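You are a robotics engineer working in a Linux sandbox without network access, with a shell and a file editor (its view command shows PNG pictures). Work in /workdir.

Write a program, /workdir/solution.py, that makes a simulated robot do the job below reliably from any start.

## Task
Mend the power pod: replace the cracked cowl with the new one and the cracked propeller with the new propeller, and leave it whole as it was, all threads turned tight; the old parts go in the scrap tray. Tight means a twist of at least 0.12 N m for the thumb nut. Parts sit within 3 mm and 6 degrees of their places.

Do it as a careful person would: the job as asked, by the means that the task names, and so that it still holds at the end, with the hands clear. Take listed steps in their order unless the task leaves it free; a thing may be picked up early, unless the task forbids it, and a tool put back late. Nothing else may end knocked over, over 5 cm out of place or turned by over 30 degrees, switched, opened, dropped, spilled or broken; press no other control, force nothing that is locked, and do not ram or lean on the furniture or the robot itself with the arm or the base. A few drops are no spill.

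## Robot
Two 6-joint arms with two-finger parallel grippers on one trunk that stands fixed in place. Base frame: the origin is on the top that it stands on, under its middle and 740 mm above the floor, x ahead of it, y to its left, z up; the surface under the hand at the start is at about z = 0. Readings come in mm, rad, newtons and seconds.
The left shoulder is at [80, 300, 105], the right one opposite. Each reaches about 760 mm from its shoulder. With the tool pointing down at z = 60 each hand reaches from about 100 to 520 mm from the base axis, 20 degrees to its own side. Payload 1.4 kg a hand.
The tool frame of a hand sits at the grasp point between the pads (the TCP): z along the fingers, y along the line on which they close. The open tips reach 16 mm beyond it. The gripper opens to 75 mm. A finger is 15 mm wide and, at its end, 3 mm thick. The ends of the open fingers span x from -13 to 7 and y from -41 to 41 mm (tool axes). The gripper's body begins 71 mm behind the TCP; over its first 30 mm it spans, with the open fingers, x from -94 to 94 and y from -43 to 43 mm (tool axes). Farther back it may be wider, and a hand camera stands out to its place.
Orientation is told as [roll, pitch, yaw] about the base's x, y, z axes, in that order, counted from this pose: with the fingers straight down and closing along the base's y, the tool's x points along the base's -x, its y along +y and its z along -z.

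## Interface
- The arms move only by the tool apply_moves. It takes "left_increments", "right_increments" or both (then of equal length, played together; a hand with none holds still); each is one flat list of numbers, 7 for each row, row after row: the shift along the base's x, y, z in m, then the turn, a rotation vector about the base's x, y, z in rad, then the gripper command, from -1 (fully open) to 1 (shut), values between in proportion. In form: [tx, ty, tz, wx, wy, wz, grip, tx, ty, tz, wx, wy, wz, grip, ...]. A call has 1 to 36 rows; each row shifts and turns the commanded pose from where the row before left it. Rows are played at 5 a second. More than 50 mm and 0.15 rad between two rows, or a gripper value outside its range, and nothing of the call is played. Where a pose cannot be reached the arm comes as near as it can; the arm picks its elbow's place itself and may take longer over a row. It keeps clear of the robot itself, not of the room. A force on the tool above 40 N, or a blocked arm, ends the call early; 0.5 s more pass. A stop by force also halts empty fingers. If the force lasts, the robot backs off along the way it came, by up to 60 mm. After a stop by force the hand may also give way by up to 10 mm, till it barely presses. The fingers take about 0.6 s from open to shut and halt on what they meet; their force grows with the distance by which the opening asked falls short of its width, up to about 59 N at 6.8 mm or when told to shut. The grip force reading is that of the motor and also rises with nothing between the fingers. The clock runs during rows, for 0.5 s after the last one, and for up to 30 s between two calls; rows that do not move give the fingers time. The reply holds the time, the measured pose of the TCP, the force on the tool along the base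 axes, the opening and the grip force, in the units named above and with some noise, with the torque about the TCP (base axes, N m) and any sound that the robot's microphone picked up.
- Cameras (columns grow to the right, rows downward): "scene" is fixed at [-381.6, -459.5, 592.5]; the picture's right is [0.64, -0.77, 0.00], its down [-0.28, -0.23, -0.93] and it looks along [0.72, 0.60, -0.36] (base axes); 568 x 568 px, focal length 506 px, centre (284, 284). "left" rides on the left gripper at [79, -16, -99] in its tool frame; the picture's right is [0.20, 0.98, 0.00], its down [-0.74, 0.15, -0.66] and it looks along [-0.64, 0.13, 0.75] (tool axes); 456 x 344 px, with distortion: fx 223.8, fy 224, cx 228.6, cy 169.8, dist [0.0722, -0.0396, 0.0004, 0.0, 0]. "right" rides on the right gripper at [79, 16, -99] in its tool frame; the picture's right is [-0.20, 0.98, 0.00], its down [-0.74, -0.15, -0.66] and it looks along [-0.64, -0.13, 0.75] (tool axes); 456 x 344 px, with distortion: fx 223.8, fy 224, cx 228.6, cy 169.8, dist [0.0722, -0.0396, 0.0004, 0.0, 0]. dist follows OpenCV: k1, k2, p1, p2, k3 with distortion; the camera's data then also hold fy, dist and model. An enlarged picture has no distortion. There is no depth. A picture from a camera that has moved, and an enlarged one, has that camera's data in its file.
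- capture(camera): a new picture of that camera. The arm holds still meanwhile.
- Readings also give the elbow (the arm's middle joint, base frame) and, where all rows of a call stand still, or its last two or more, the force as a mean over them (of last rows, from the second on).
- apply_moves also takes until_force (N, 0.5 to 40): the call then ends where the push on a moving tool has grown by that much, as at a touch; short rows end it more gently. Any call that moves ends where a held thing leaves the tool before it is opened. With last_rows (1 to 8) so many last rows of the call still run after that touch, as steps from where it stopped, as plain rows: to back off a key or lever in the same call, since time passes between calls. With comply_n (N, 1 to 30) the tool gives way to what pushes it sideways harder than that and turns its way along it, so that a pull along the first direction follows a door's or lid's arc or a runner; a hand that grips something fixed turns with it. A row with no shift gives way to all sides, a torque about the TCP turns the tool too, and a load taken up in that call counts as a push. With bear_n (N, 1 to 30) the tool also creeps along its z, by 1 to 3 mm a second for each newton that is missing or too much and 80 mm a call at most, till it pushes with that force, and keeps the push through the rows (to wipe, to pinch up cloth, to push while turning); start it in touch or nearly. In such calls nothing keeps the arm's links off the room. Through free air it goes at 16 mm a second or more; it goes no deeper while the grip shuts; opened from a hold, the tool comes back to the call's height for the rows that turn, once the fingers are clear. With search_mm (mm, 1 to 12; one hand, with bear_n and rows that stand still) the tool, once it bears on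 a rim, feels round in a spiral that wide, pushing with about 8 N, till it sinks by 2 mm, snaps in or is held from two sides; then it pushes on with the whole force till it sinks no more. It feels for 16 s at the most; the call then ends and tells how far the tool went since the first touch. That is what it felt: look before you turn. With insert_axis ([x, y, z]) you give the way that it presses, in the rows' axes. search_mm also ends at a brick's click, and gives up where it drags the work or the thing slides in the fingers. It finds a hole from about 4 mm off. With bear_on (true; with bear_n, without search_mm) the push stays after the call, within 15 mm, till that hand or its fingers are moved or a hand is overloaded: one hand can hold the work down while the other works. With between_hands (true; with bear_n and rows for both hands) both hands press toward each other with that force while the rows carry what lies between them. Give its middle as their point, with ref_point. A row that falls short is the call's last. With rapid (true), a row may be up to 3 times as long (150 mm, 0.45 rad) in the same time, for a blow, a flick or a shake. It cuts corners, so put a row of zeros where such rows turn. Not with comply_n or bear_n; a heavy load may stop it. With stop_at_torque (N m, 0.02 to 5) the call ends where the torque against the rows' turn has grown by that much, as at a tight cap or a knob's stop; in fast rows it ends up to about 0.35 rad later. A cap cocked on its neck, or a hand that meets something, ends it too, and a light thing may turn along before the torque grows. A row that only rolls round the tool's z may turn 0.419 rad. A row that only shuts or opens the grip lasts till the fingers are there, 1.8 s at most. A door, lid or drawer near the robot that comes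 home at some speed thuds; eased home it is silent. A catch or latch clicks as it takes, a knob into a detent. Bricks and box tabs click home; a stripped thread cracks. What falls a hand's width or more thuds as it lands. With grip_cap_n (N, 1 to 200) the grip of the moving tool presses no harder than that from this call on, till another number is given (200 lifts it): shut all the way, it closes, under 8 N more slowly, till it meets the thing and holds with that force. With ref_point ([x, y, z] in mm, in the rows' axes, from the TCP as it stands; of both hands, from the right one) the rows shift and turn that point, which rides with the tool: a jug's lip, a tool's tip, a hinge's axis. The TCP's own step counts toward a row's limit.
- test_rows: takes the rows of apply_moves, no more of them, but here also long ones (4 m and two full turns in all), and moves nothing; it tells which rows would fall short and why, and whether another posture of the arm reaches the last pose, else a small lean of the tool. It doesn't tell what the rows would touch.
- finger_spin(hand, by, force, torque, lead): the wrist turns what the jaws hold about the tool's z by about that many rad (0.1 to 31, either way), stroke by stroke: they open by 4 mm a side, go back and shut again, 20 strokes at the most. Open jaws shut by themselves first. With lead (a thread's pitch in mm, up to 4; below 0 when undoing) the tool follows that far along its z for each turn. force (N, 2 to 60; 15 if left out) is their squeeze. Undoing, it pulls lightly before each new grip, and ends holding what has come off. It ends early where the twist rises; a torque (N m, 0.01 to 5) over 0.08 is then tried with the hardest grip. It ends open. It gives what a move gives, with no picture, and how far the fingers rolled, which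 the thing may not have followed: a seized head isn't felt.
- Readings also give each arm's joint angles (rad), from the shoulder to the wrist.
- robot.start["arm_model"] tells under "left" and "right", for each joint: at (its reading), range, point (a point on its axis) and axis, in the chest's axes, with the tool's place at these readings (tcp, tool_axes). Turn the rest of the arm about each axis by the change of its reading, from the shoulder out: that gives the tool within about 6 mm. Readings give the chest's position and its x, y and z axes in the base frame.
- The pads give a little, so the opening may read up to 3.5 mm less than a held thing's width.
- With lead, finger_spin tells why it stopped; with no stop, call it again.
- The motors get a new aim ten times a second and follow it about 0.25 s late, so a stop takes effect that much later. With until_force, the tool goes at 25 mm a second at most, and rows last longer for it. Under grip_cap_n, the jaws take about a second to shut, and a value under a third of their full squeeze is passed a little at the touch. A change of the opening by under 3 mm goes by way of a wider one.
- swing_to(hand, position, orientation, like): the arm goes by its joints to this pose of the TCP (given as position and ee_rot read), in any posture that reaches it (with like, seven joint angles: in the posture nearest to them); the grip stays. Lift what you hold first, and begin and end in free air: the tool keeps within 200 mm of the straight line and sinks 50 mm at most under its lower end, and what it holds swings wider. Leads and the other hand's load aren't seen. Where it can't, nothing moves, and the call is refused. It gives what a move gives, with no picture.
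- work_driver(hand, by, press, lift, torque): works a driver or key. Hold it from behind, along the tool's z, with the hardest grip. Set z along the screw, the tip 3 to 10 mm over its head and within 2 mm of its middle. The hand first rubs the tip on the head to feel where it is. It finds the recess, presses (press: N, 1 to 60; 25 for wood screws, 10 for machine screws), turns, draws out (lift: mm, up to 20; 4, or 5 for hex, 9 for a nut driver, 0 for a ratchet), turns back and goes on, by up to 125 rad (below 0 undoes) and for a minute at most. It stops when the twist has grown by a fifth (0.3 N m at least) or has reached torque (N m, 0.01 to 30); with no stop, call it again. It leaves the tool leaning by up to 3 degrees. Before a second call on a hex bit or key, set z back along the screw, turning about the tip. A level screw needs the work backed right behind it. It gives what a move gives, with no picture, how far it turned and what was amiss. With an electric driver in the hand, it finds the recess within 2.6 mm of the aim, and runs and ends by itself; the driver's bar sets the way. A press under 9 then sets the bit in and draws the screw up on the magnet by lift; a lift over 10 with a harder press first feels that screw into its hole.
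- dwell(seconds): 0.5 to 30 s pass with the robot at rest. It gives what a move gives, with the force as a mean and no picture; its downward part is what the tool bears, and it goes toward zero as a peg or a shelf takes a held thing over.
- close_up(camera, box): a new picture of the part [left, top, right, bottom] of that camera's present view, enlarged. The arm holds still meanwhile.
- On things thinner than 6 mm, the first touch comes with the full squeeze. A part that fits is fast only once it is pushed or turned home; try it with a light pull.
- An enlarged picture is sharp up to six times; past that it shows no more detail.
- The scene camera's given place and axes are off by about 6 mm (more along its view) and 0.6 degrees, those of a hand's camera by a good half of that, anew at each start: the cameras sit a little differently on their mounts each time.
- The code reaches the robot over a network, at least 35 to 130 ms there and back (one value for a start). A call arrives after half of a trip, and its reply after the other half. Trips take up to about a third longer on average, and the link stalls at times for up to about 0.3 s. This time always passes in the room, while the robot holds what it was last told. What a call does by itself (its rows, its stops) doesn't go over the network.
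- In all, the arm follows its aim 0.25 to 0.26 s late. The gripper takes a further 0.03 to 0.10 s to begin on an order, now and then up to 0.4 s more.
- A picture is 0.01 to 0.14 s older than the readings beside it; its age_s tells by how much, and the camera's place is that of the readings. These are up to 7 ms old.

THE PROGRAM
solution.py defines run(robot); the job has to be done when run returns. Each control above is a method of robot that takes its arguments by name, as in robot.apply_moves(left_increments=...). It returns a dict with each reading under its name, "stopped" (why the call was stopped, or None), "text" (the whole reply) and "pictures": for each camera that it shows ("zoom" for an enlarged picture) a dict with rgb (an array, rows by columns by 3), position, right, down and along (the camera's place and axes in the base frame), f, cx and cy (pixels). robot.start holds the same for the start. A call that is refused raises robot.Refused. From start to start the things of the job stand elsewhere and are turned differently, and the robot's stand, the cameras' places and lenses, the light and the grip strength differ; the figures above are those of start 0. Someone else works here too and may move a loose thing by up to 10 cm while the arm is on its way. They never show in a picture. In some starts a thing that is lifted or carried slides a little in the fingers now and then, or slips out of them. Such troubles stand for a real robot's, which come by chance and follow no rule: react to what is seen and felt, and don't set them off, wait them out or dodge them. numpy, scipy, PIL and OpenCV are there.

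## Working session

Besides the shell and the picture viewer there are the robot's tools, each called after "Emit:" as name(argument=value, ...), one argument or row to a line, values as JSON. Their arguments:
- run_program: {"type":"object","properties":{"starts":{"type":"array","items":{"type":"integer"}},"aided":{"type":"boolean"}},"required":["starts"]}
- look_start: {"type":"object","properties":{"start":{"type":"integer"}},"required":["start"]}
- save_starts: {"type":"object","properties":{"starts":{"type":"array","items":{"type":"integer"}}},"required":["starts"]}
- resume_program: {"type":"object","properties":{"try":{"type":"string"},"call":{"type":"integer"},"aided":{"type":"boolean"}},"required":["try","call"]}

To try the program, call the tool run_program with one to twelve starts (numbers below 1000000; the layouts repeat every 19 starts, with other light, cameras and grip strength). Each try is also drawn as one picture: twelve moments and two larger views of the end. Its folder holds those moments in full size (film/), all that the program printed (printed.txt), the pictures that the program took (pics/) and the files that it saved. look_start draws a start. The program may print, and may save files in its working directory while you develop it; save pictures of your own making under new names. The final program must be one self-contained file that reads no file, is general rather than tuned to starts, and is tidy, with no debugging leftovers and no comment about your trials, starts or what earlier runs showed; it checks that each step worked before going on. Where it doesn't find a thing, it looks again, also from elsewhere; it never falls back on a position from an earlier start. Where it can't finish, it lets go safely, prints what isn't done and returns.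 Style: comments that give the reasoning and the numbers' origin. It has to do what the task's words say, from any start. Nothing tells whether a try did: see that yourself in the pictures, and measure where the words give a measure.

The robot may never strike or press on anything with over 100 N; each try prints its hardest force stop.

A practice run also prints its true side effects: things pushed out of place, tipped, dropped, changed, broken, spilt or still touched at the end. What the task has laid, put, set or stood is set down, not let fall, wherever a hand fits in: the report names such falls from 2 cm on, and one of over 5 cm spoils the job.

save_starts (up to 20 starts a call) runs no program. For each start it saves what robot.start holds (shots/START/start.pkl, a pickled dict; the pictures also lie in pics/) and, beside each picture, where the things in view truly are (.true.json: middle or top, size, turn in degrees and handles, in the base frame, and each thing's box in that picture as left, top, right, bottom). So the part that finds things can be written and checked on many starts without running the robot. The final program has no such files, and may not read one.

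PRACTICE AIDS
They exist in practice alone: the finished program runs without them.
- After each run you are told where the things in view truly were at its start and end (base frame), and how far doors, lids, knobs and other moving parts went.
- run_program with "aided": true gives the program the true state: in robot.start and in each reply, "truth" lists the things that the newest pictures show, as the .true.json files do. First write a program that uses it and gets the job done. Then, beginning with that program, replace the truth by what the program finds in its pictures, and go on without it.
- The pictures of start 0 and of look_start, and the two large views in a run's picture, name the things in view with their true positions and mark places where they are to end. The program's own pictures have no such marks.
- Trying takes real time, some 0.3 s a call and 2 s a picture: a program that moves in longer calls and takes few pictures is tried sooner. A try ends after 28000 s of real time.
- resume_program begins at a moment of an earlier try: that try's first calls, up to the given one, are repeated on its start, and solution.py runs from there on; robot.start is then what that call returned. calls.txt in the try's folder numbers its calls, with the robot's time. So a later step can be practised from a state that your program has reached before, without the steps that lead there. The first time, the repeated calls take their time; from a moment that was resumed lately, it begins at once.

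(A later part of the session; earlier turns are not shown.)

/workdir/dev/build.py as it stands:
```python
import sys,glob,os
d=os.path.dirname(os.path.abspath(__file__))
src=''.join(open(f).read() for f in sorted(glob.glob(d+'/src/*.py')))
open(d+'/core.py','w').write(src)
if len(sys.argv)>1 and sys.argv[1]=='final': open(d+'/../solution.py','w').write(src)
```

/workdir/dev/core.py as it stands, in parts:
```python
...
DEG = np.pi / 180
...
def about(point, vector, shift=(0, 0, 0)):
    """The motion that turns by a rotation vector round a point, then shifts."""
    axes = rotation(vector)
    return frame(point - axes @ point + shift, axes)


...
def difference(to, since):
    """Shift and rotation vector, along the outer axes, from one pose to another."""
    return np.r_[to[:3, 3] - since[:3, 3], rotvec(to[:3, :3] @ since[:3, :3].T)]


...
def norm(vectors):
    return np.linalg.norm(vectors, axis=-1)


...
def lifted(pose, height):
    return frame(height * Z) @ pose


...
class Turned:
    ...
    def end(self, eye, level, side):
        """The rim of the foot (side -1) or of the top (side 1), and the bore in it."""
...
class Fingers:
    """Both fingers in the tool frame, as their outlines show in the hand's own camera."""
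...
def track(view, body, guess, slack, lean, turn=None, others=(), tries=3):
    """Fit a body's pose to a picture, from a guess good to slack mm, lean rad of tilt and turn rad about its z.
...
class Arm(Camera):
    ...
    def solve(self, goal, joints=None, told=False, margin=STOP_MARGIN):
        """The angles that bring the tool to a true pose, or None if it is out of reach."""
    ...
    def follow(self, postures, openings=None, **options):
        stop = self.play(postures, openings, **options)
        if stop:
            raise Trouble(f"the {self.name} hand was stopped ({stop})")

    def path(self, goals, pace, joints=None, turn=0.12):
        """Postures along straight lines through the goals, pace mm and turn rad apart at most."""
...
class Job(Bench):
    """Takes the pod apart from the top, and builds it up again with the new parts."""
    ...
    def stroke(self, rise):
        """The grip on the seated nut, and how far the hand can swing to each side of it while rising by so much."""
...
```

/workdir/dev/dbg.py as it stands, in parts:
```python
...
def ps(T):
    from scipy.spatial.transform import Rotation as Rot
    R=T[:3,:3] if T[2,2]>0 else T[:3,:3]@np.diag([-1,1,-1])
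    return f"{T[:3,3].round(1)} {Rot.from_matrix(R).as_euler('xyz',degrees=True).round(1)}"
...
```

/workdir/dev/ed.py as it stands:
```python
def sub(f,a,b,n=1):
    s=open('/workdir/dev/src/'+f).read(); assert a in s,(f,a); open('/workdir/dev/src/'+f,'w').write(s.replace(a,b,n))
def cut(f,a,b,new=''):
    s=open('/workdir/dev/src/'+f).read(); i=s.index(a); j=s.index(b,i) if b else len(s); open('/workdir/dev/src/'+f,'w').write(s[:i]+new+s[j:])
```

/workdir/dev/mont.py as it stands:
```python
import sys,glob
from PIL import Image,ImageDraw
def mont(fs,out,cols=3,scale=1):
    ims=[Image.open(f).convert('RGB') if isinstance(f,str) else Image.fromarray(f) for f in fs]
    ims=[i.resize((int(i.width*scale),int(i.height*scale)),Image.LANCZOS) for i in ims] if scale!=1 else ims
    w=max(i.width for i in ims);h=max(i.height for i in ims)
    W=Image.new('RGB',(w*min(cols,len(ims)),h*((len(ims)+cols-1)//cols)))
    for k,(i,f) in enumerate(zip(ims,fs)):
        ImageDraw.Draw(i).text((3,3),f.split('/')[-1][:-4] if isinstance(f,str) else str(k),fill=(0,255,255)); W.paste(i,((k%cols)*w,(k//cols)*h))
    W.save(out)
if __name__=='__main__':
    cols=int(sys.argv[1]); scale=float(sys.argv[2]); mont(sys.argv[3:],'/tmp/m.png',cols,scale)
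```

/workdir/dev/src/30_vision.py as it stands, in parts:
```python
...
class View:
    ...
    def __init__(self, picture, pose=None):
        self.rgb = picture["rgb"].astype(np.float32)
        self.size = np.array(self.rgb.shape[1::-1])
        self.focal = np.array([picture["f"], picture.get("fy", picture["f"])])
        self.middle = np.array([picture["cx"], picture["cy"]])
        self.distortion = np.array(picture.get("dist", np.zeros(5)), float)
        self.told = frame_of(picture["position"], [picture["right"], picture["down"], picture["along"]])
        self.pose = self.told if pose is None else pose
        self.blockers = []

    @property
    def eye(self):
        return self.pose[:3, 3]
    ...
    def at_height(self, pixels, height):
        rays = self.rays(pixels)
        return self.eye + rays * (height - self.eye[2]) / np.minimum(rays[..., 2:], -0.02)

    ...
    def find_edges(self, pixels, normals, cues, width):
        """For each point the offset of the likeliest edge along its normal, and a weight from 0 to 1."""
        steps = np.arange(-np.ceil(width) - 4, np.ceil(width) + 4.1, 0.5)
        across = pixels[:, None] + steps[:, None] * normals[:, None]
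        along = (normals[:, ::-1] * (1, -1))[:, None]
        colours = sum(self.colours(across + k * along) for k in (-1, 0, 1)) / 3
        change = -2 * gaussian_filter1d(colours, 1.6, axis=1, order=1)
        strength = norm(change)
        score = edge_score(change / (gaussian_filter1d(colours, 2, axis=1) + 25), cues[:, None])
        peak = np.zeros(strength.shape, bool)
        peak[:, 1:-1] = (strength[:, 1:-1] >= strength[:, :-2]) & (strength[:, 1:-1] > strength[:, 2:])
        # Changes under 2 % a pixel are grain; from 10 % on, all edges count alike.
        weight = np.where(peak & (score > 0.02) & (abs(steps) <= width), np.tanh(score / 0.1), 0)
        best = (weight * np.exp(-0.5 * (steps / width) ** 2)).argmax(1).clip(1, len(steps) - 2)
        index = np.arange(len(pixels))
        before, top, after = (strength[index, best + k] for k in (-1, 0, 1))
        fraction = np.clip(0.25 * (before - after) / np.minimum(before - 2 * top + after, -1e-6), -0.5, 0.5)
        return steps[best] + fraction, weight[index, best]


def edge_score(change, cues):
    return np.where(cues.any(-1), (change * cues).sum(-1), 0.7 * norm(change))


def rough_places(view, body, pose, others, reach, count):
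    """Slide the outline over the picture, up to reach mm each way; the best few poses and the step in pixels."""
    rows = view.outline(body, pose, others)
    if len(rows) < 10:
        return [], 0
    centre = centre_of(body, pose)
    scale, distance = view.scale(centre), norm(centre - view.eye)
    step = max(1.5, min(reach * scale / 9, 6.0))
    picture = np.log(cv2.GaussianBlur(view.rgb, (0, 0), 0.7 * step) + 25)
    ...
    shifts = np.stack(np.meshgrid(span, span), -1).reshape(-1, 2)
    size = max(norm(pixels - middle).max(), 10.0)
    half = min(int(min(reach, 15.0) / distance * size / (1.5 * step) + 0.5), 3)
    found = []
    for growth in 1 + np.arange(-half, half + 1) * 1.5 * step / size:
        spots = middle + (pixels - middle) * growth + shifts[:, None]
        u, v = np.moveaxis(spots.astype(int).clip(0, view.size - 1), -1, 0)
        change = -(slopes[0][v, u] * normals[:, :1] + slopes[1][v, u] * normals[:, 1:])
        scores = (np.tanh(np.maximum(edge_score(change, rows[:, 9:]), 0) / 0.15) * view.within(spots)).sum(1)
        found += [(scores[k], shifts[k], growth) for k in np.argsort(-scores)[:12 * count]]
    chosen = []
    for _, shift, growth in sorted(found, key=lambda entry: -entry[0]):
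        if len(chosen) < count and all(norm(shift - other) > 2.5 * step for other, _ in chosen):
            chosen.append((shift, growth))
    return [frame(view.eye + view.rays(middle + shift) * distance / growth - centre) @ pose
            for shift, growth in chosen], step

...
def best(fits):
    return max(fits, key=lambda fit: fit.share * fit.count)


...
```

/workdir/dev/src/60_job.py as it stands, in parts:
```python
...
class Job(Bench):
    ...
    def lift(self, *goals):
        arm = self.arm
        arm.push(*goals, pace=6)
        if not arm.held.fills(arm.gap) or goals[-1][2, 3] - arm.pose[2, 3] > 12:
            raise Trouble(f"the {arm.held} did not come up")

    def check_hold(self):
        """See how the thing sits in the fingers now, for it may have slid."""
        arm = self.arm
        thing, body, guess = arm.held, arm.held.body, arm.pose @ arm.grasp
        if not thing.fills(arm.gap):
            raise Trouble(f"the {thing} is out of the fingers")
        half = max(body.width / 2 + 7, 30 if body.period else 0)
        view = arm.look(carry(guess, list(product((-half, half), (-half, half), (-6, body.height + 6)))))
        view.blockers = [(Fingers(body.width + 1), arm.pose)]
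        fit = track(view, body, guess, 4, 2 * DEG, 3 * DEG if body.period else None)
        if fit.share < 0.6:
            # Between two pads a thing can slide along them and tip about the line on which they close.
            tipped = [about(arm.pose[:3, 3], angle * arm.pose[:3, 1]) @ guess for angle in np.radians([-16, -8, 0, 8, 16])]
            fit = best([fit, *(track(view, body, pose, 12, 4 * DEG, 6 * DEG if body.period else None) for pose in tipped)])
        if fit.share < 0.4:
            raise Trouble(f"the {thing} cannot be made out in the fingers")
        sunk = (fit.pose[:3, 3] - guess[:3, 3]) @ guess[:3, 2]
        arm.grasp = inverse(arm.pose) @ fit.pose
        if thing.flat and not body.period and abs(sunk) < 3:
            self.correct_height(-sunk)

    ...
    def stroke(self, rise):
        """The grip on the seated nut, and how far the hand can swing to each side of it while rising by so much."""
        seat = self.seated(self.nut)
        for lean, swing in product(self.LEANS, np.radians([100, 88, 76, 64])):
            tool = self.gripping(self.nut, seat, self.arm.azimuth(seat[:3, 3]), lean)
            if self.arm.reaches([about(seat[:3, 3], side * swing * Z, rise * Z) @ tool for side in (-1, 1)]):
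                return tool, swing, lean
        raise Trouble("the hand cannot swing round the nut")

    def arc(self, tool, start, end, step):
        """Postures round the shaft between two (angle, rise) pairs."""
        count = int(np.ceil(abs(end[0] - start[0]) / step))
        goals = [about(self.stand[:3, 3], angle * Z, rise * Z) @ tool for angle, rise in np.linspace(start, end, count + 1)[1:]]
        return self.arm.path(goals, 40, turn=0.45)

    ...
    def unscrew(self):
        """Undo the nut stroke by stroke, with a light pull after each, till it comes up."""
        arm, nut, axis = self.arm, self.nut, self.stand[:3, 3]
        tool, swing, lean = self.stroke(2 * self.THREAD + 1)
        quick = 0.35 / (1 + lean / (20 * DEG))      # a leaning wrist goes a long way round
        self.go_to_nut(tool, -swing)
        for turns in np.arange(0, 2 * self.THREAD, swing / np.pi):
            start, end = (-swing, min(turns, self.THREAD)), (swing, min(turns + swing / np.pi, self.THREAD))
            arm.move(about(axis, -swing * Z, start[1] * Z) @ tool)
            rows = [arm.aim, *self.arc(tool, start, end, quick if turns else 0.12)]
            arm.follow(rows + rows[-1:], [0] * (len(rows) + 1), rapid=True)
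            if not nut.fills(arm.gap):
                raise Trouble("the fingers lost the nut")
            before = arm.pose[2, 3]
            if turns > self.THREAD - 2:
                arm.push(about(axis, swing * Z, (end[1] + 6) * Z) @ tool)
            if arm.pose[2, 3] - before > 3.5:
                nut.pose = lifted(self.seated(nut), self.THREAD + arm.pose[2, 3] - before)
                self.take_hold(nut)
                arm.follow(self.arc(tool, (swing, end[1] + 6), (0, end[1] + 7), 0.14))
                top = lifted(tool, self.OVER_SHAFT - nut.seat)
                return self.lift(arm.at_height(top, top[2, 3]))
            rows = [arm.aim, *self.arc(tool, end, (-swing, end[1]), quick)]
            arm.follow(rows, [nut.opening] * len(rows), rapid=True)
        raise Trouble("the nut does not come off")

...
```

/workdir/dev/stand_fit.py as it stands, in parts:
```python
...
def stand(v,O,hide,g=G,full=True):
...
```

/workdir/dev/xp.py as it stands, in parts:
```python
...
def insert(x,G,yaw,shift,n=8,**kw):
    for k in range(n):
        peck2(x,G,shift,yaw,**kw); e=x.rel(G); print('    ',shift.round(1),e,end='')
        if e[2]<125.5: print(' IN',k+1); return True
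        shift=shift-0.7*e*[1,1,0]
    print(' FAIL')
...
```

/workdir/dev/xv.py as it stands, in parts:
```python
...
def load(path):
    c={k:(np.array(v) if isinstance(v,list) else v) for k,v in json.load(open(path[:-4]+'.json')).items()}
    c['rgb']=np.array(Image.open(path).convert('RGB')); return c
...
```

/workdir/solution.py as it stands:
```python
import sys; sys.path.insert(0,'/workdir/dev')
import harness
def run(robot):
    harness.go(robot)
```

View /tmp/m.png

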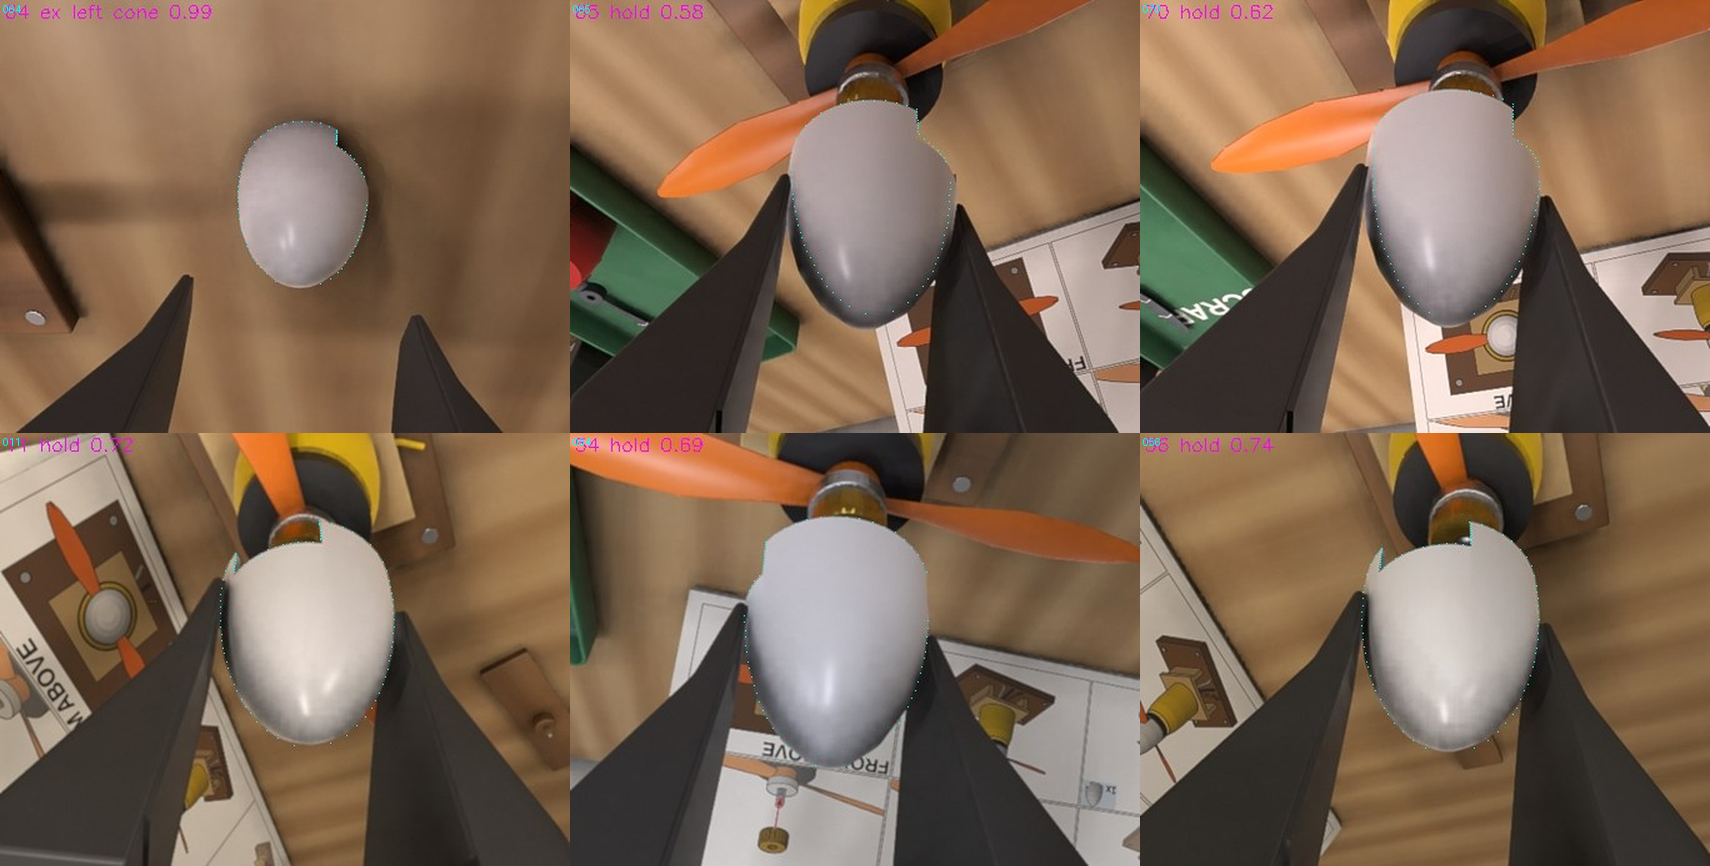

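```bash
cd /workdir; cat > /tmp/hold.py <<'E'
import sys,glob,pickle; sys.path.insert(0,'/workdir/dev')
import numpy as np, core
from core import *
from dbg import ps
np.set_printoptions(precision=1,suppress=True,linewidth=200)
def mk(k):
    def es(change,cues): return np.where(cues.any(-1), np.maximum((change*cues).sum(-1),k*norm(change)), 0.7*norm(change))
    return es
rows=[]
for f in sorted(glob.glob('runs/03[01]_start*/fits/*.pkl')):
    tag,v,b,guess,fit,a,k=pickle.load(open(f,'rb'))
    if tag!='hold': continue
    v.rgb=v.rgb.astype(np.float32); out=[]; tool=v.blockers[0][1]
    if a[0]>5:
        guess=min([about(tool[:3,3],an*tool[:3,1])@guess for an in np.radians([-16,-8,0,8,16])],key=tilt_of)
    for kk in (0,0.3,0.7):
        core.edge_score=mk(kk)
        g=track(v,b,guess,4,2*DEG,3*DEG if b.period else None); d=difference(g.pose,guess)
        out.append(f'{g.share:.2f} {tool[:3,:3].T@d[:3]} {np.degrees(norm(d[3:])):.1f}'.ljust(30))
    rows.append((f'{b.width:.0f}x{b.height:.0f}',f[5:16]+f[-7:-4],*out))
for r in sorted(rows): print(*r)
E
python3 /tmp/hold.py
```

```text
18x9 030_start5/001 0.71 [0.9 0.5 1.2] 1.0         0.80 [1.1 0.6 1. ] 0.9         0.80 [1.2 0.6 0.8] 0.9        
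18x9 031_start0/026 0.87 [1.1 0.9 0.9] 0.9         0.87 [1.1 0.9 0.9] 0.9         0.87 [1.1 0.9 0.9] 0.9        
18x9 031_start0/044 0.75 [-0.9  0.1  1.9] 0.9      0.81 [-1.1  0.2  2.4] 0.3      0.80 [-1.   0.2  2.1] 0.4     
18x9 031_start11035 0.84 [-1.8 -0.4 -0.3] 0.0      0.84 [-1.8 -0.4 -0.3] 0.0      0.84 [-1.8 -0.4 -0.3] 0.0     
18x9 031_start11053 0.78 [-2.   0.5  1.3] 1.0      0.83 [-1.8  0.6  1.3] 0.4      0.84 [-1.9  0.6  1.3] 0.4     
18x9 031_start2/025 0.82 [-1.3  0.   0.9] 0.4      0.82 [-1.3  0.   0.9] 0.4      0.82 [-1.3  0.   0.9] 0.4     
18x9 031_start2/044 0.78 [-1.3  1.5  0.1] 1.4      0.81 [-1.2  1.4  0. ] 1.4      0.84 [-1.2  1.4  0. ] 1.5     
18x9 031_start2/046 0.79 [0.7 1.7 0.3] 1.2         0.81 [0.7 1.7 0.2] 1.1         0.84 [0.8 1.6 0.1] 1.2        
18x9 031_start3/028 0.88 [0.8 0.9 0.3] 0.3         0.88 [0.8 0.9 0.3] 0.3         0.88 [0.8 0.9 0.3] 0.3        
18x9 031_start3/051 0.80 [-1.  -1.3  0.1] 1.9      0.85 [-0.9 -1.3  0.1] 1.9      0.90 [-0.8 -1.3 -0.1] 1.9     
21x11 030_start5/007 0.50 [-1.7  0.4  0.9] 1.1      0.50 [-1.7  0.4  0.9] 1.1      0.51 [-1.8  0.5  1. ] 1.1     
21x11 031_start0/018 0.74 [-2.2  0.5  2.1] 0.9      0.74 [-2.2  0.5  2.1] 0.9      0.75 [-2.4  0.5  2.3] 1.1     
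21x11 031_start0/050 0.60 [-0.1 -0.4  0.6] 1.1      0.64 [-0.3 -0.4  0.9] 1.1      0.70 [-2.1 -0.1  2.9] 1.7     
21x11 031_start11020 0.61 [-0.9  0.1  0.6] 0.4      0.60 [-0.9  0.1  0.6] 0.4      0.66 [-1.1  0.4  0.5] 1.9     
21x11 031_start11061 0.64 [-0.9  0.3  0.7] 0.7      0.64 [-1.   0.3  0.8] 0.8      0.65 [-0.9  0.3  0.7] 0.7     
21x11 031_start2/017 0.60 [-1.8 -0.2  0.5] 1.2      0.62 [-1.7 -0.1  0.4] 1.0      0.71 [-1.5  0.   0.1] 1.1     
21x11 031_start2/052 0.58 [-0.9  0.2  0.9] 0.2      0.58 [-0.9  0.3  0.9] 0.2      0.59 [-1.   0.3  1. ] 0.1     
21x11 031_start3/020 0.61 [-1.7  0.3 -0.4] 1.0      0.65 [-1.8  0.4 -0.3] 1.1      0.66 [-1.9  0.4 -0.2] 1.2     
21x11 031_start3/057 0.54 [-0.4  0.4  1.1] 0.5      0.57 [-0.7  0.4  1.5] 0.9      0.58 [-0.9  0.5  1.6] 1.1     
23x6 030_start5/004 0.83 [-0.7  0.4  1. ] 0.9      0.83 [-0.7  0.4  1. ] 0.9      0.83 [-0.7  0.4  1. ] 0.9     
23x6 031_start0/021 0.89 [-0.7  0.3  0.3] 0.4      0.89 [-0.7  0.3  0.3] 0.4      0.89 [-0.7  0.3  0.3] 0.4     
23x6 031_start0/047 0.76 [-1.3  0.   1.6] 1.4      0.76 [-1.3  0.   1.6] 1.4      0.76 [-1.3  0.   1.6] 1.4     
23x6 031_start11023 0.86 [-1.4  0.   0.1] 1.2      0.86 [-1.4  0.   0.1] 1.2      0.86 [-1.4  0.   0.1] 1.2     
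23x6 031_start11058 0.84 [-0.1  0.6  0.9] 2.0      0.84 [-0.1  0.6  0.9] 2.0      0.84 [-0.1  0.6  0.9] 2.0     
23x6 031_start2/020 0.82 [-1.5 -0.1  0.2] 1.0      0.82 [-1.5 -0.1  0.2] 1.0      0.82 [-1.5 -0.1  0.2] 1.0     
23x6 031_start2/049 0.93 [-0.7  0.3  0.1] 0.7      0.93 [-0.7  0.3  0.1] 0.7      0.93 [-0.7  0.3  0.1] 0.7     
23x6 031_start3/023 0.95 [-1.   0.4 -0.3] 0.8      0.95 [-1.   0.4 -0.3] 0.8      0.95 [-1.   0.4 -0.3] 0.8     
23x6 031_start3/054 0.91 [-1.7  0.2  0.9] 1.8      0.91 [-1.7  0.2  0.9] 1.8      0.91 [-1.7  0.2  0.9] 1.8     
46x50 030_start5/011 0.72 [-1.6 -0.2  0.6] 2.3      0.81 [-1.6 -0.2  0.4] 2.2      0.81 [-1.6 -0.2  0.4] 2.2     
46x50 031_start0/015 0.62 [-0.5  0.1  0.3] 1.2      0.88 [-0.9  0.4  0.9] 0.8      0.90 [-0.9  0.4  1. ] 1.0     
46x50 031_start0/054 0.69 [-1.1  0.   0.2] 1.3      0.83 [-1.3  0.2  0.6] 0.9      0.84 [-1.4  0.2  0.6] 1.1     
46x50 031_start11017 0.62 [-0.4 -0.  -0.9] 1.4      0.74 [-2.1 -0.1  2.5] 1.3      0.74 [-2.2 -0.1  2.5] 1.4     
46x50 031_start11065 0.52 [-1.1  1.1 -0.1] 1.7      0.72 [-1.8  1.1  1.1] 1.2      0.80 [-1.6  1.2  1. ] 1.7     
46x50 031_start11067 0.36 [ 2.3  0.8 -2.4] 2.4      0.40 [ 2.3  0.9 -2.5] 2.3      0.51 [ 0.6 -0.2 -2.5] 1.2     
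46x50 031_start11070 0.56 [-0.8  0.3 -0. ] 0.7      0.80 [-1.4  0.4  1. ] 1.0      0.83 [-1.4  0.4  1.1] 1.2     
46x50 031_start11072 0.33 [-0.7  0.   0.2] 0.5      0.39 [ 0.1 -0.2 -0.3] 0.4      0.51 [ 0.6 -0.9 -3.6] 1.5     
46x50 031_start11073 0.37 [-0.8  0.3  0.2] 0.5      0.38 [ 0.5 -0.1  0.9] 1.3      0.55 [-0.3  0.   1.3] 1.2     
46x50 031_start11078 0.52 [-0.8  0.8 -0.2] 1.2      0.68 [-1.   0.8  0.4] 1.0      0.75 [-2.   0.8  2.7] 0.8     
46x50 031_start11080 0.35 [ 0.5  0.3 -0.9] 1.0      0.47 [ 0.6 -0.7 -1. ] 0.9      0.49 [-1.5  0.9 -1.9] 2.3     
46x50 031_start11084 0.56 [-1.3  0.3  2.1] 2.0      0.68 [-0.7  0.2  0.8] 0.8      0.76 [-0.9  0.2  1.1] 1.1     
46x50 031_start2/014 0.67 [-1.6 -0.3 -0.6] 1.0      0.81 [-1.6 -0.3 -0.4] 1.2      0.82 [-1.6 -0.3 -0.4] 1.2     
46x50 031_start2/056 0.74 [-0.1 -0.   0.9] 1.3      0.83 [-0.1 -0.   0.8] 1.1      0.87 [-0.1 -0.   0.8] 1.0     
46x50 031_start3/017 0.68 [-1.2  0.4 -0.9] 0.6      0.94 [-1.3  0.5 -0.9] 0.8      0.94 [-1.3  0.5 -1. ] 0.9     
46x50 031_start3/061 0.72 [-0.7  0.1  0.2] 0.5      0.97 [-0.7  0.1  0.1] 0.7      0.97 [-0.7  0.1  0.1] 0.7     
46x8 031_start0/029 0.84 [-0.1  0.3  1.1] 0.3      0.85 [-0.1  0.3  1.1] 0.3      0.85 [-0.1  0.3  1.1] 0.3     
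46x8 031_start0/041 0.75 [1.1 0.5 1. ] 0.7         0.79 [1.1 0.5 1. ] 0.7         0.79 [1.1 0.5 1. ] 0.7        
46x8 031_start11038 0.91 [-1.   0.2  0.1] 0.3      0.92 [-1.   0.2  0.1] 0.3      0.92 [-1.   0.2  0.1] 0.3     
46x8 031_start11050 0.81 [-1.4  0.7  1.3] 0.5      0.81 [-1.4  0.7  1.3] 0.5      0.81 [-1.4  0.7  1.3] 0.5     
46x8 031_start2/028 0.92 [-0.6 -0.3  0.2] 0.1      0.92 [-0.6 -0.3  0.2] 0.1      0.92 [-0.6 -0.3  0.2] 0.1     
46x8 031_start2/041 0.84 [-2.   0.3  1.1] 0.6      0.84 [-2.   0.3  1.1] 0.6      0.85 [-2.   0.3  1.1] 0.6     
46x8 031_start3/031 0.87 [-0.7  0.4 -1.2] 0.4      0.87 [-0.7  0.4 -1.2] 0.4      0.88 [-0.7  0.4 -1.2] 0.4     
46x8 031_start3/048 0.80 [-0.3  0.7  1.7] 0.7      0.82 [-0.3  0.7  1.7] 0.7      0.83 [-0.3  0.7  1.7] 0.7     
57x51 031_start0/035 0.80 [-0.3 -0.6 -0.6] 0.3      0.92 [-0.3 -0.6 -0.6] 0.3      0.94 [-0.3 -0.6 -0.6] 0.3     
57x51 031_start0/038 0.90 [ 0.8 -0.1  0.3] 0.3      0.97 [ 0.8 -0.1  0.3] 0.3      0.97 [ 0.8 -0.1  0.3] 0.3     
57x51 031_start11044 0.78 [-0.5 -0.7 -0.8] 0.7      0.93 [-0.5 -0.7 -0.8] 0.7      0.96 [-0.5 -0.7 -0.8] 0.7     
57x51 031_start11047 0.81 [-1.1  0.3  0. ] 0.6      0.97 [-1.1  0.4  0. ] 0.6      0.97 [-1.1  0.4  0. ] 0.6     
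57x51 031_start2/035 0.85 [-1.   0.2 -0.2] 0.2      0.97 [-0.9  0.2 -0.3] 0.2      0.98 [-0.9  0.2 -0.3] 0.2     
57x51 031_start2/038 0.73 [-0.8  0.8  0.3] 0.6      0.94 [-0.8  0.8  0.2] 0.6      0.94 [-0.8  0.8  0.2] 0.6     
57x51 031_start3/040 0.84 [-0.4  0.4 -0.4] 0.3      0.97 [-0.4  0.4 -0.5] 0.3      0.98 [-0.4  0.4 -0.5] 0.3     
57x51 031_start3/045 0.84 [-0.9  0.3 -1.1] 0.5      0.91 [-0.9  0.4 -1.1] 0.5      0.91 [-0.9  0.4 -1.1] 0.5     
```

```bash
cd /workdir; cat > /tmp/d.py <<'E'
import sys,pickle; sys.path.insert(0,'/workdir/dev')
import numpy as np, harness, core
from core import *
from dbg import ps
harness.log=lambda *a:None
J=pickle.load(open('runs/031_start11/state2.pkl','rb')); arm=J.arm
np.set_printoptions(precision=3,suppress=True,linewidth=200)
print(arm.limits.T)
tool,swing,lean=Job.stroke(J,13); print(np.degrees([swing,lean]),ps(tool))
for a in (-100,-50,0,50,100):
    for r in (0,13,20):
        print(a,r,arm.solve(about(J.stand[:3,3],a*DEG*Z,r*Z)@tool,margin=-1))
E
python3 /tmp/d.py; grep -c find_shaft/press runs/031*/log.txt; grep "fit.* ex left\|fit.* ex right" runs/031*/log.txt | awk -F' d \\[' '{split($2,a," "); if (a[1]*a[1]+a[2]*a[2]>100) print}' | cut -c1-170
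```

```text
[[-2.583 -1.536  0.035 -1.536  0.035 -2.059]
 [ 3.019  2.059  3.054  1.536  3.107  2.059]]
[100.   0.] [320.7  54.4 132.3] [  0.    0.  -43.3]
-100 0 [ 0.869  0.297  1.452  1.392  1.544 -1.601]
-100 13 [ 0.869  0.302  1.393  1.445  1.544 -1.601]
-100 20 [ 0.869  0.307  1.359  1.475  1.544 -1.601]
-50 0 [ 0.834  0.445  1.248  1.448  1.543 -0.764]
-50 13 [ 0.834  0.454  1.181  1.505  1.543 -0.764]
-50 20 [ 0.833  0.461  1.142  1.537  1.543 -0.764]
0 0 [0.746 0.512 1.147 1.481 1.543 0.021]
0 13 [0.746 0.525 1.075 1.54  1.543 0.021]
0 20 [0.746 0.534 1.032 1.574 1.543 0.021]
50 0 [0.657 0.448 1.243 1.45  1.543 0.805]
50 13 [0.657 0.458 1.176 1.506 1.543 0.805]
50 20 [0.657 0.465 1.137 1.538 1.543 0.805]
100 0 [0.619 0.301 1.447 1.393 1.543 1.64 ]
100 13 [0.619 0.307 1.387 1.447 1.543 1.639]
100 20 [0.619 0.311 1.353 1.476 1.543 1.639]
runs/031_start0/log.txt:9
runs/031_start11/log.txt:8
runs/031_start2/log.txt:12
runs/031_start3/log.txt:7
runs/031_start11/log.txt:[26 25s]   fit 13 ex left scrap tray 0.42/36 [ 345.5 -245.4   -7.7] [ 0.1 -0.1 92. ] d [13.8 -6.7 -7.7]
runs/031_start11/log.txt:[27 25s]   fit 14 ex left scrap tray 0.80/68 [ 426.8 -244.1   -8.8] [-0.2  0.2 92.6] d [-79.6 -37.2  -8.8]
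runs/031_start11/log.txt:[175 272s]   fit 42 ex right scrap tray 0.97/35 [ 360.  -235.    -0.1] [ 0.2  0.  92.5] d [  0.5 -11.5  -0.1]
runs/031_start2/log.txt:[160 255s]   fit 32 ex left scrap tray 1.00/38 [319.3 107.2  -3.3] [-0.   0.  82.3] d [ 4.  29.7 -3.3]
runs/031_start2/log.txt:[161 255s]   fit 33 ex left scrap tray 1.00/37 [328.2 106.1  -3.1] [ -0.1   0.  -97.8] d [ -8.2 -60.1  -3.1]
runs/031_start3/log.txt:[23 24s]   fit 11 ex left new propeller 0.83/141 [357.2 554.7  15.7] [  0.1   0.1 -38.4] d [26.4 34.9  0.7]
runs/031_start3/log.txt:[29 28s]   fit 14 ex left scrap tray 0.87/83 [403.3 111.6  -1.4] [ 0.4 -0.  67.3] d [46.4 -2.8 -1.4]
runs/031_start3/log.txt:[160 249s]   fit 35 ex left scrap tray 1.00/39 [363.4 130.3  -3.7] [-0. -0. 67.] d [11.6 27.4 -3.7]
runs/031_start3/log.txt:[161 249s]   fit 36 ex left scrap tray 0.92/36 [344.2 138.5  -3.8] [-0.1 -0.  67.1] d [-23.8 -56.5  -3.8]
runs/031_start3/log.txt:[167 254s]   fit 39 ex left scrap tray 0.97/58 [399.5 114.2   1.4] [   0.2   -0.2 -113.1] d [34.9  6.8  1.4]
runs/031_start3/log.txt:[177 269s]   fit 42 ex left new cowl 0.17/24 [434.8 434.3 -12.9] [ -0.2   0.1 -33.5] d [ 25.6  23.2 -12.9]
```

```bash
cd /workdir; for s in 2 11; do grep -A1 "scrap tray [01]\|likely.*tray" runs/031_start$s/log.txt | grep -v "^--\| mv " | cut -c1-170; echo; done; grep -B3 -A9 "fit 42" runs/031_start3/log.txt | cut -c1-170;  python3 dev/mont.py 3 1.0 runs/031_start2/fits/{024,031,032,034}.jpg runs/031_start11/fits/{041,043}.jpg
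```

```text
[29 32s]   likely scene scrap tray [array([372., 107.])]
[30 32s]   fit 11 ex scene scrap tray 0.99/119 [404.4 125.3 -46.2] [ 0.9  0.1 83.2] d [ 32.   17.9 -46.2]
[30 32s]    -> [376.1 106.8   0. ] [ 0.   0.  83.2] 
[124 202s]   fit 24 ex left scrap tray 0.98/46 [378.   99.3  -2. ] [  0.    0.1 -97.7] d [ 1.8 -7.5 -2. ]
[124 202s]    -> [377.   99.9   0. ] [ 0.   0.  82.3] TRUE [373.0, 104.0] z[0.0, 30.0] yaw -97.0 tilt 0
[157 253s]   fit 31 ex left scrap tray 0.81/28 [376.9  99.1  -0.2] [ 0.1 -0.  82.7] d [-0.1 -0.8 -0.2]
[157 253s]    -> None TRUE [373.0, 104.0] z[0.0, 30.0] yaw -97.0 tilt 0
[159 255s]   likely left scrap tray [array([315.,  77.]), array([336., 166.])]
[160 255s]   fit 32 ex left scrap tray 1.00/38 [319.3 107.2  -3.3] [-0.   0.  82.3] d [ 4.  29.7 -3.3]
[160 255s]    -> None TRUE [373.0, 104.0] z[0.0, 30.0] yaw -97.0 tilt 0
[161 255s]   fit 33 ex left scrap tray 1.00/37 [328.2 106.1  -3.1] [ -0.1   0.  -97.8] d [ -8.2 -60.1  -3.1]
[161 255s]    -> None TRUE [373.0, 104.0] z[0.0, 30.0] yaw -97.0 tilt 0
[162 255s]   likely scene scrap tray [array([372., 105.])]
[163 255s]   fit 34 ex scene scrap tray 0.97/117 [405.2 125.7 -47.5] [ 0.7  0.1 83.3] d [ 32.8  20.7 -47.5]
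[163 255s]    -> [376.2 106.7   0. ] [ 0.   0.  83.3] TRUE [373.0, 104.0] z[0.0, 30.0] yaw -97.0 tilt 0

[21 19s]   likely scene scrap tray [array([ 386., -248.]), array([ 488., -149.])]
[22 19s]   fit 11 ex scene scrap tray 0.44/50 [ 427.4 -212.9  -30.1] [ -0.1  -0.2 -87.2] d [ 40.9  34.9 -30.1]
[22 19s]    -> None TRUE [412.0, -228.0] z[0.0, 30.0] yaw -87.0 tilt 0
[23 19s]   fit 12 ex scene scrap tray 0.24/29 [ 436.1 -111.9   31.3] [  -0.    -0.  -147.4] d [-52.1  36.8  31.3]
[23 19s]    -> None TRUE [412.0, -228.0] z[0.0, 30.0] yaw -87.0 tilt 0
[25 25s]   likely left scrap tray [array([ 332., -239.]), array([ 506., -207.])]
[26 25s]   fit 13 ex left scrap tray 0.42/36 [ 345.5 -245.4   -7.7] [ 0.1 -0.1 92. ] d [13.8 -6.7 -7.7]
[26 25s]    -> None TRUE [412.0, -228.0] z[0.0, 30.0] yaw -87.0 tilt 0
[27 25s]   fit 14 ex left scrap tray 0.80/68 [ 426.8 -244.1   -8.8] [-0.2  0.2 92.6] d [-79.6 -37.2  -8.8]
[27 25s]    -> [ 420.  -231.6    0. ] [ 0.   0.  92.6] TRUE [412.0, -228.0] z[0.0, 30.0] yaw -87.0 tilt 0
[135 208s]   fit 34 ex right scrap tray 0.91/59 [ 412.9 -232.7    0.8] [ 0.3  0.2 92.7] d [-7.1 -1.1  0.8]
[135 208s]    -> [ 413.3 -232.6    0. ] [ 0.   0.  92.7] TRUE [412.0, -228.0] z[0.0, 30.0] yaw -87.0 tilt 0
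[172 270s]   fit 41 ex right scrap tray 1.00/39 [ 413.3 -232.5   -0.6] [ 0.2  0.  92.6] d [-0.   0.1 -0.6]
[172 270s]    -> None TRUE [412.0, -227.0] z[0.0, 30.0] yaw -87.0 tilt 0
[174 272s]   likely right scrap tray [array([ 359., -224.])]
[175 272s]   fit 42 ex right scrap tray 0.97/35 [ 360.  -235.    -0.1] [ 0.2  0.  92.5] d [  0.5 -11.5  -0.1]
[175 272s]    -> None TRUE [412.0, -227.0] z[0.0, 30.0] yaw -87.0 tilt 0
[176 272s]   likely scene scrap tray [array([ 395., -237.])]
[177 272s]   fit 43 ex scene scrap tray 0.72/80 [ 423.2 -217.4  -16.2] [-0.1  0.3 92.8] d [ 28.2  19.1 -16.2]
[177 272s]    -> [ 415.9 -224.5    0. ] [ 0.   0.  92.8] TRUE [412.0, -227.0] z[0.0, 30.0] yaw -87.0 tilt 0

[175 264s] STEP 6 new cowl on the pod real 360
[175 264s] PLAN new cowl on the pod [409.2 411.1  33.3] [ 0.   0.  17.6]
[176 269s]     mv fetch/travel 22 [407.9 409.6  81.4] [ 0.1 -0.5 17.9] F [-3.6 -1.5 -1.5] Tz 0.03 gap 73.5  
[177 269s]   fit 42 ex left new cowl 0.17/24 [434.8 434.3 -12.9] [ -0.2   0.1 -33.5] d [ 25.6  23.2 -12.9]
[177 269s]    -> None TRUE [462.0, 451.0] z[0.0, 51.0] yaw -56.0 tilt 0
[178 272s]     mv outlooks/aimed_at/travel 10 [342.3 411.2 191.5] [ 0.2 -6.9 17.5] F [3.5 1.2 1.9] Tz 0.01 gap 73.5  
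[179 272s]   likely left new cowl [array([457., 450.])]
[180 272s]   fit 43 ex left new cowl 0.88/127 [459.5 451.2  -0.7] [  0.2  -0.3 113.5] d [ 2.4  1.3 -0.7]
[180 272s]    -> [459. 451.   0.] [  0.    0.  113.5] TRUE [462.0, 451.0] z[0.0, 51.0] yaw -56.0 tilt 0
[180 272s] PLAN new cowl on the pod [459.  451.   33.3] [ 0.   0.  20.7]
[181 275s]     mv fetch/travel 12 [460.4 451.1  78.7] [-0.1 -0.5 20.8] F [-1.  -0.6 -1. ] Tz -0.02 gap 73.5  
[182 275s]   fit 44 ex left new cowl 0.85/120 [461.5 450.7  -0.5] [  0.4  -0.4 113.5] d [ 2.5 -0.2 -0.5]
[182 275s]    -> [461.5 450.7  -0.5] [  0.    0.  113.5] TRUE [462.0, 451.0] z[0.0, 51.0] yaw -56.0 tilt 0
```

View /tmp/m.png

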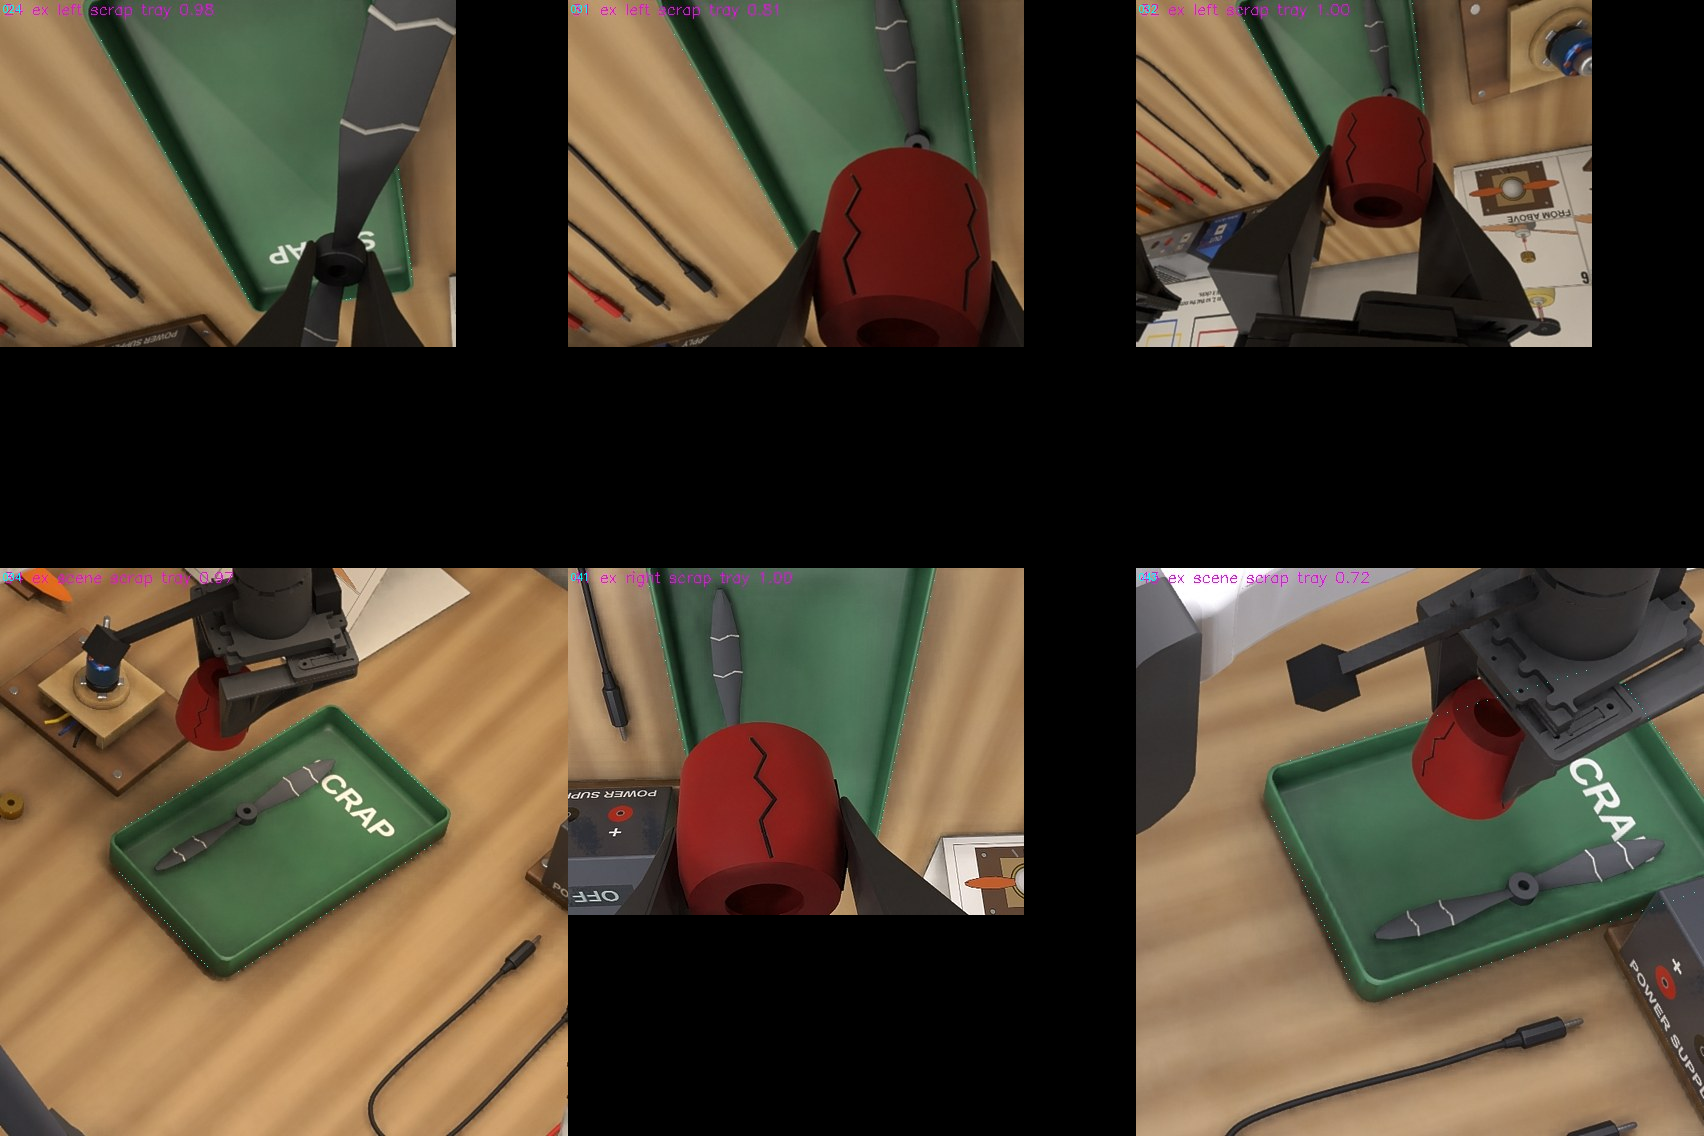

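```bash
cd /workdir/dev; cat > /tmp/e.py <<'E'
import sys; sys.path.insert(0,'/workdir/dev')
from ed import *
sub('30_vision.py','''        self.blockers = []

    @property''','''        self.blockers = []
        self.leniency = 0.0         # how much an edge counts that goes against its cue

    @property''')
sub('30_vision.py','score = edge_score(','score = self.edge_score(')
cut('30_vision.py','\n\ndef edge_score','def rough_places','''
    def edge_score(self, change, cues):
        strength = norm(change)
        return np.where(cues.any(-1), np.maximum((change * cues).sum(-1), self.leniency * strength), 0.7 * strength)


''')
sub('30_vision.py','np.maximum(edge_score(change, rows[:, 9:]), 0)','view.edge_score(change, rows[:, 9:])')
sub('60_job.py','''        view.blockers = [(Fingers(body.width + 1), arm.pose)]
''','''        view.blockers = [(Fingers(body.width + 1), arm.pose)]
        view.leniency = 0.4         # anything may lie behind a held part, the white leaflet too
''')
sub('60_job.py','''            fit = best([fit, *(track(view, body, pose, 12, 4 * DEG, 6 * DEG if body.period else None) for pose in tipped)])
''','''            slid = best(track(view, body, pose, 12, 4 * DEG, 6 * DEG if body.period else None) for pose in tipped)
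            fit = slid if slid.share > fit.share + 0.15 else fit
''')
sub('60_job.py','for side in (-1, 1)]):\n                return tool, swing','for side in (-1, 0, 1)]):\n                return tool, swing')
sub('60_job.py','''                arm.follow(self.arc(tool, (swing, end[1] + 6), (0, end[1] + 7), 0.14))
                top = lifted(tool, self.OVER_SHAFT - nut.seat)
                return self.lift(arm.at_height(top, top[2, 3]))
''','''                return self.lift(arm.at_height(arm.pose, tool[2, 3] + self.OVER_SHAFT - nut.seat))
''')
sub('60_job.py','self.stroke(2 * self.THREAD + 1)','self.stroke(self.THREAD + 2)')
E
python3 /tmp/e.py; python3 build.py; python3 -c "import core"
```

```text
(no output)
```

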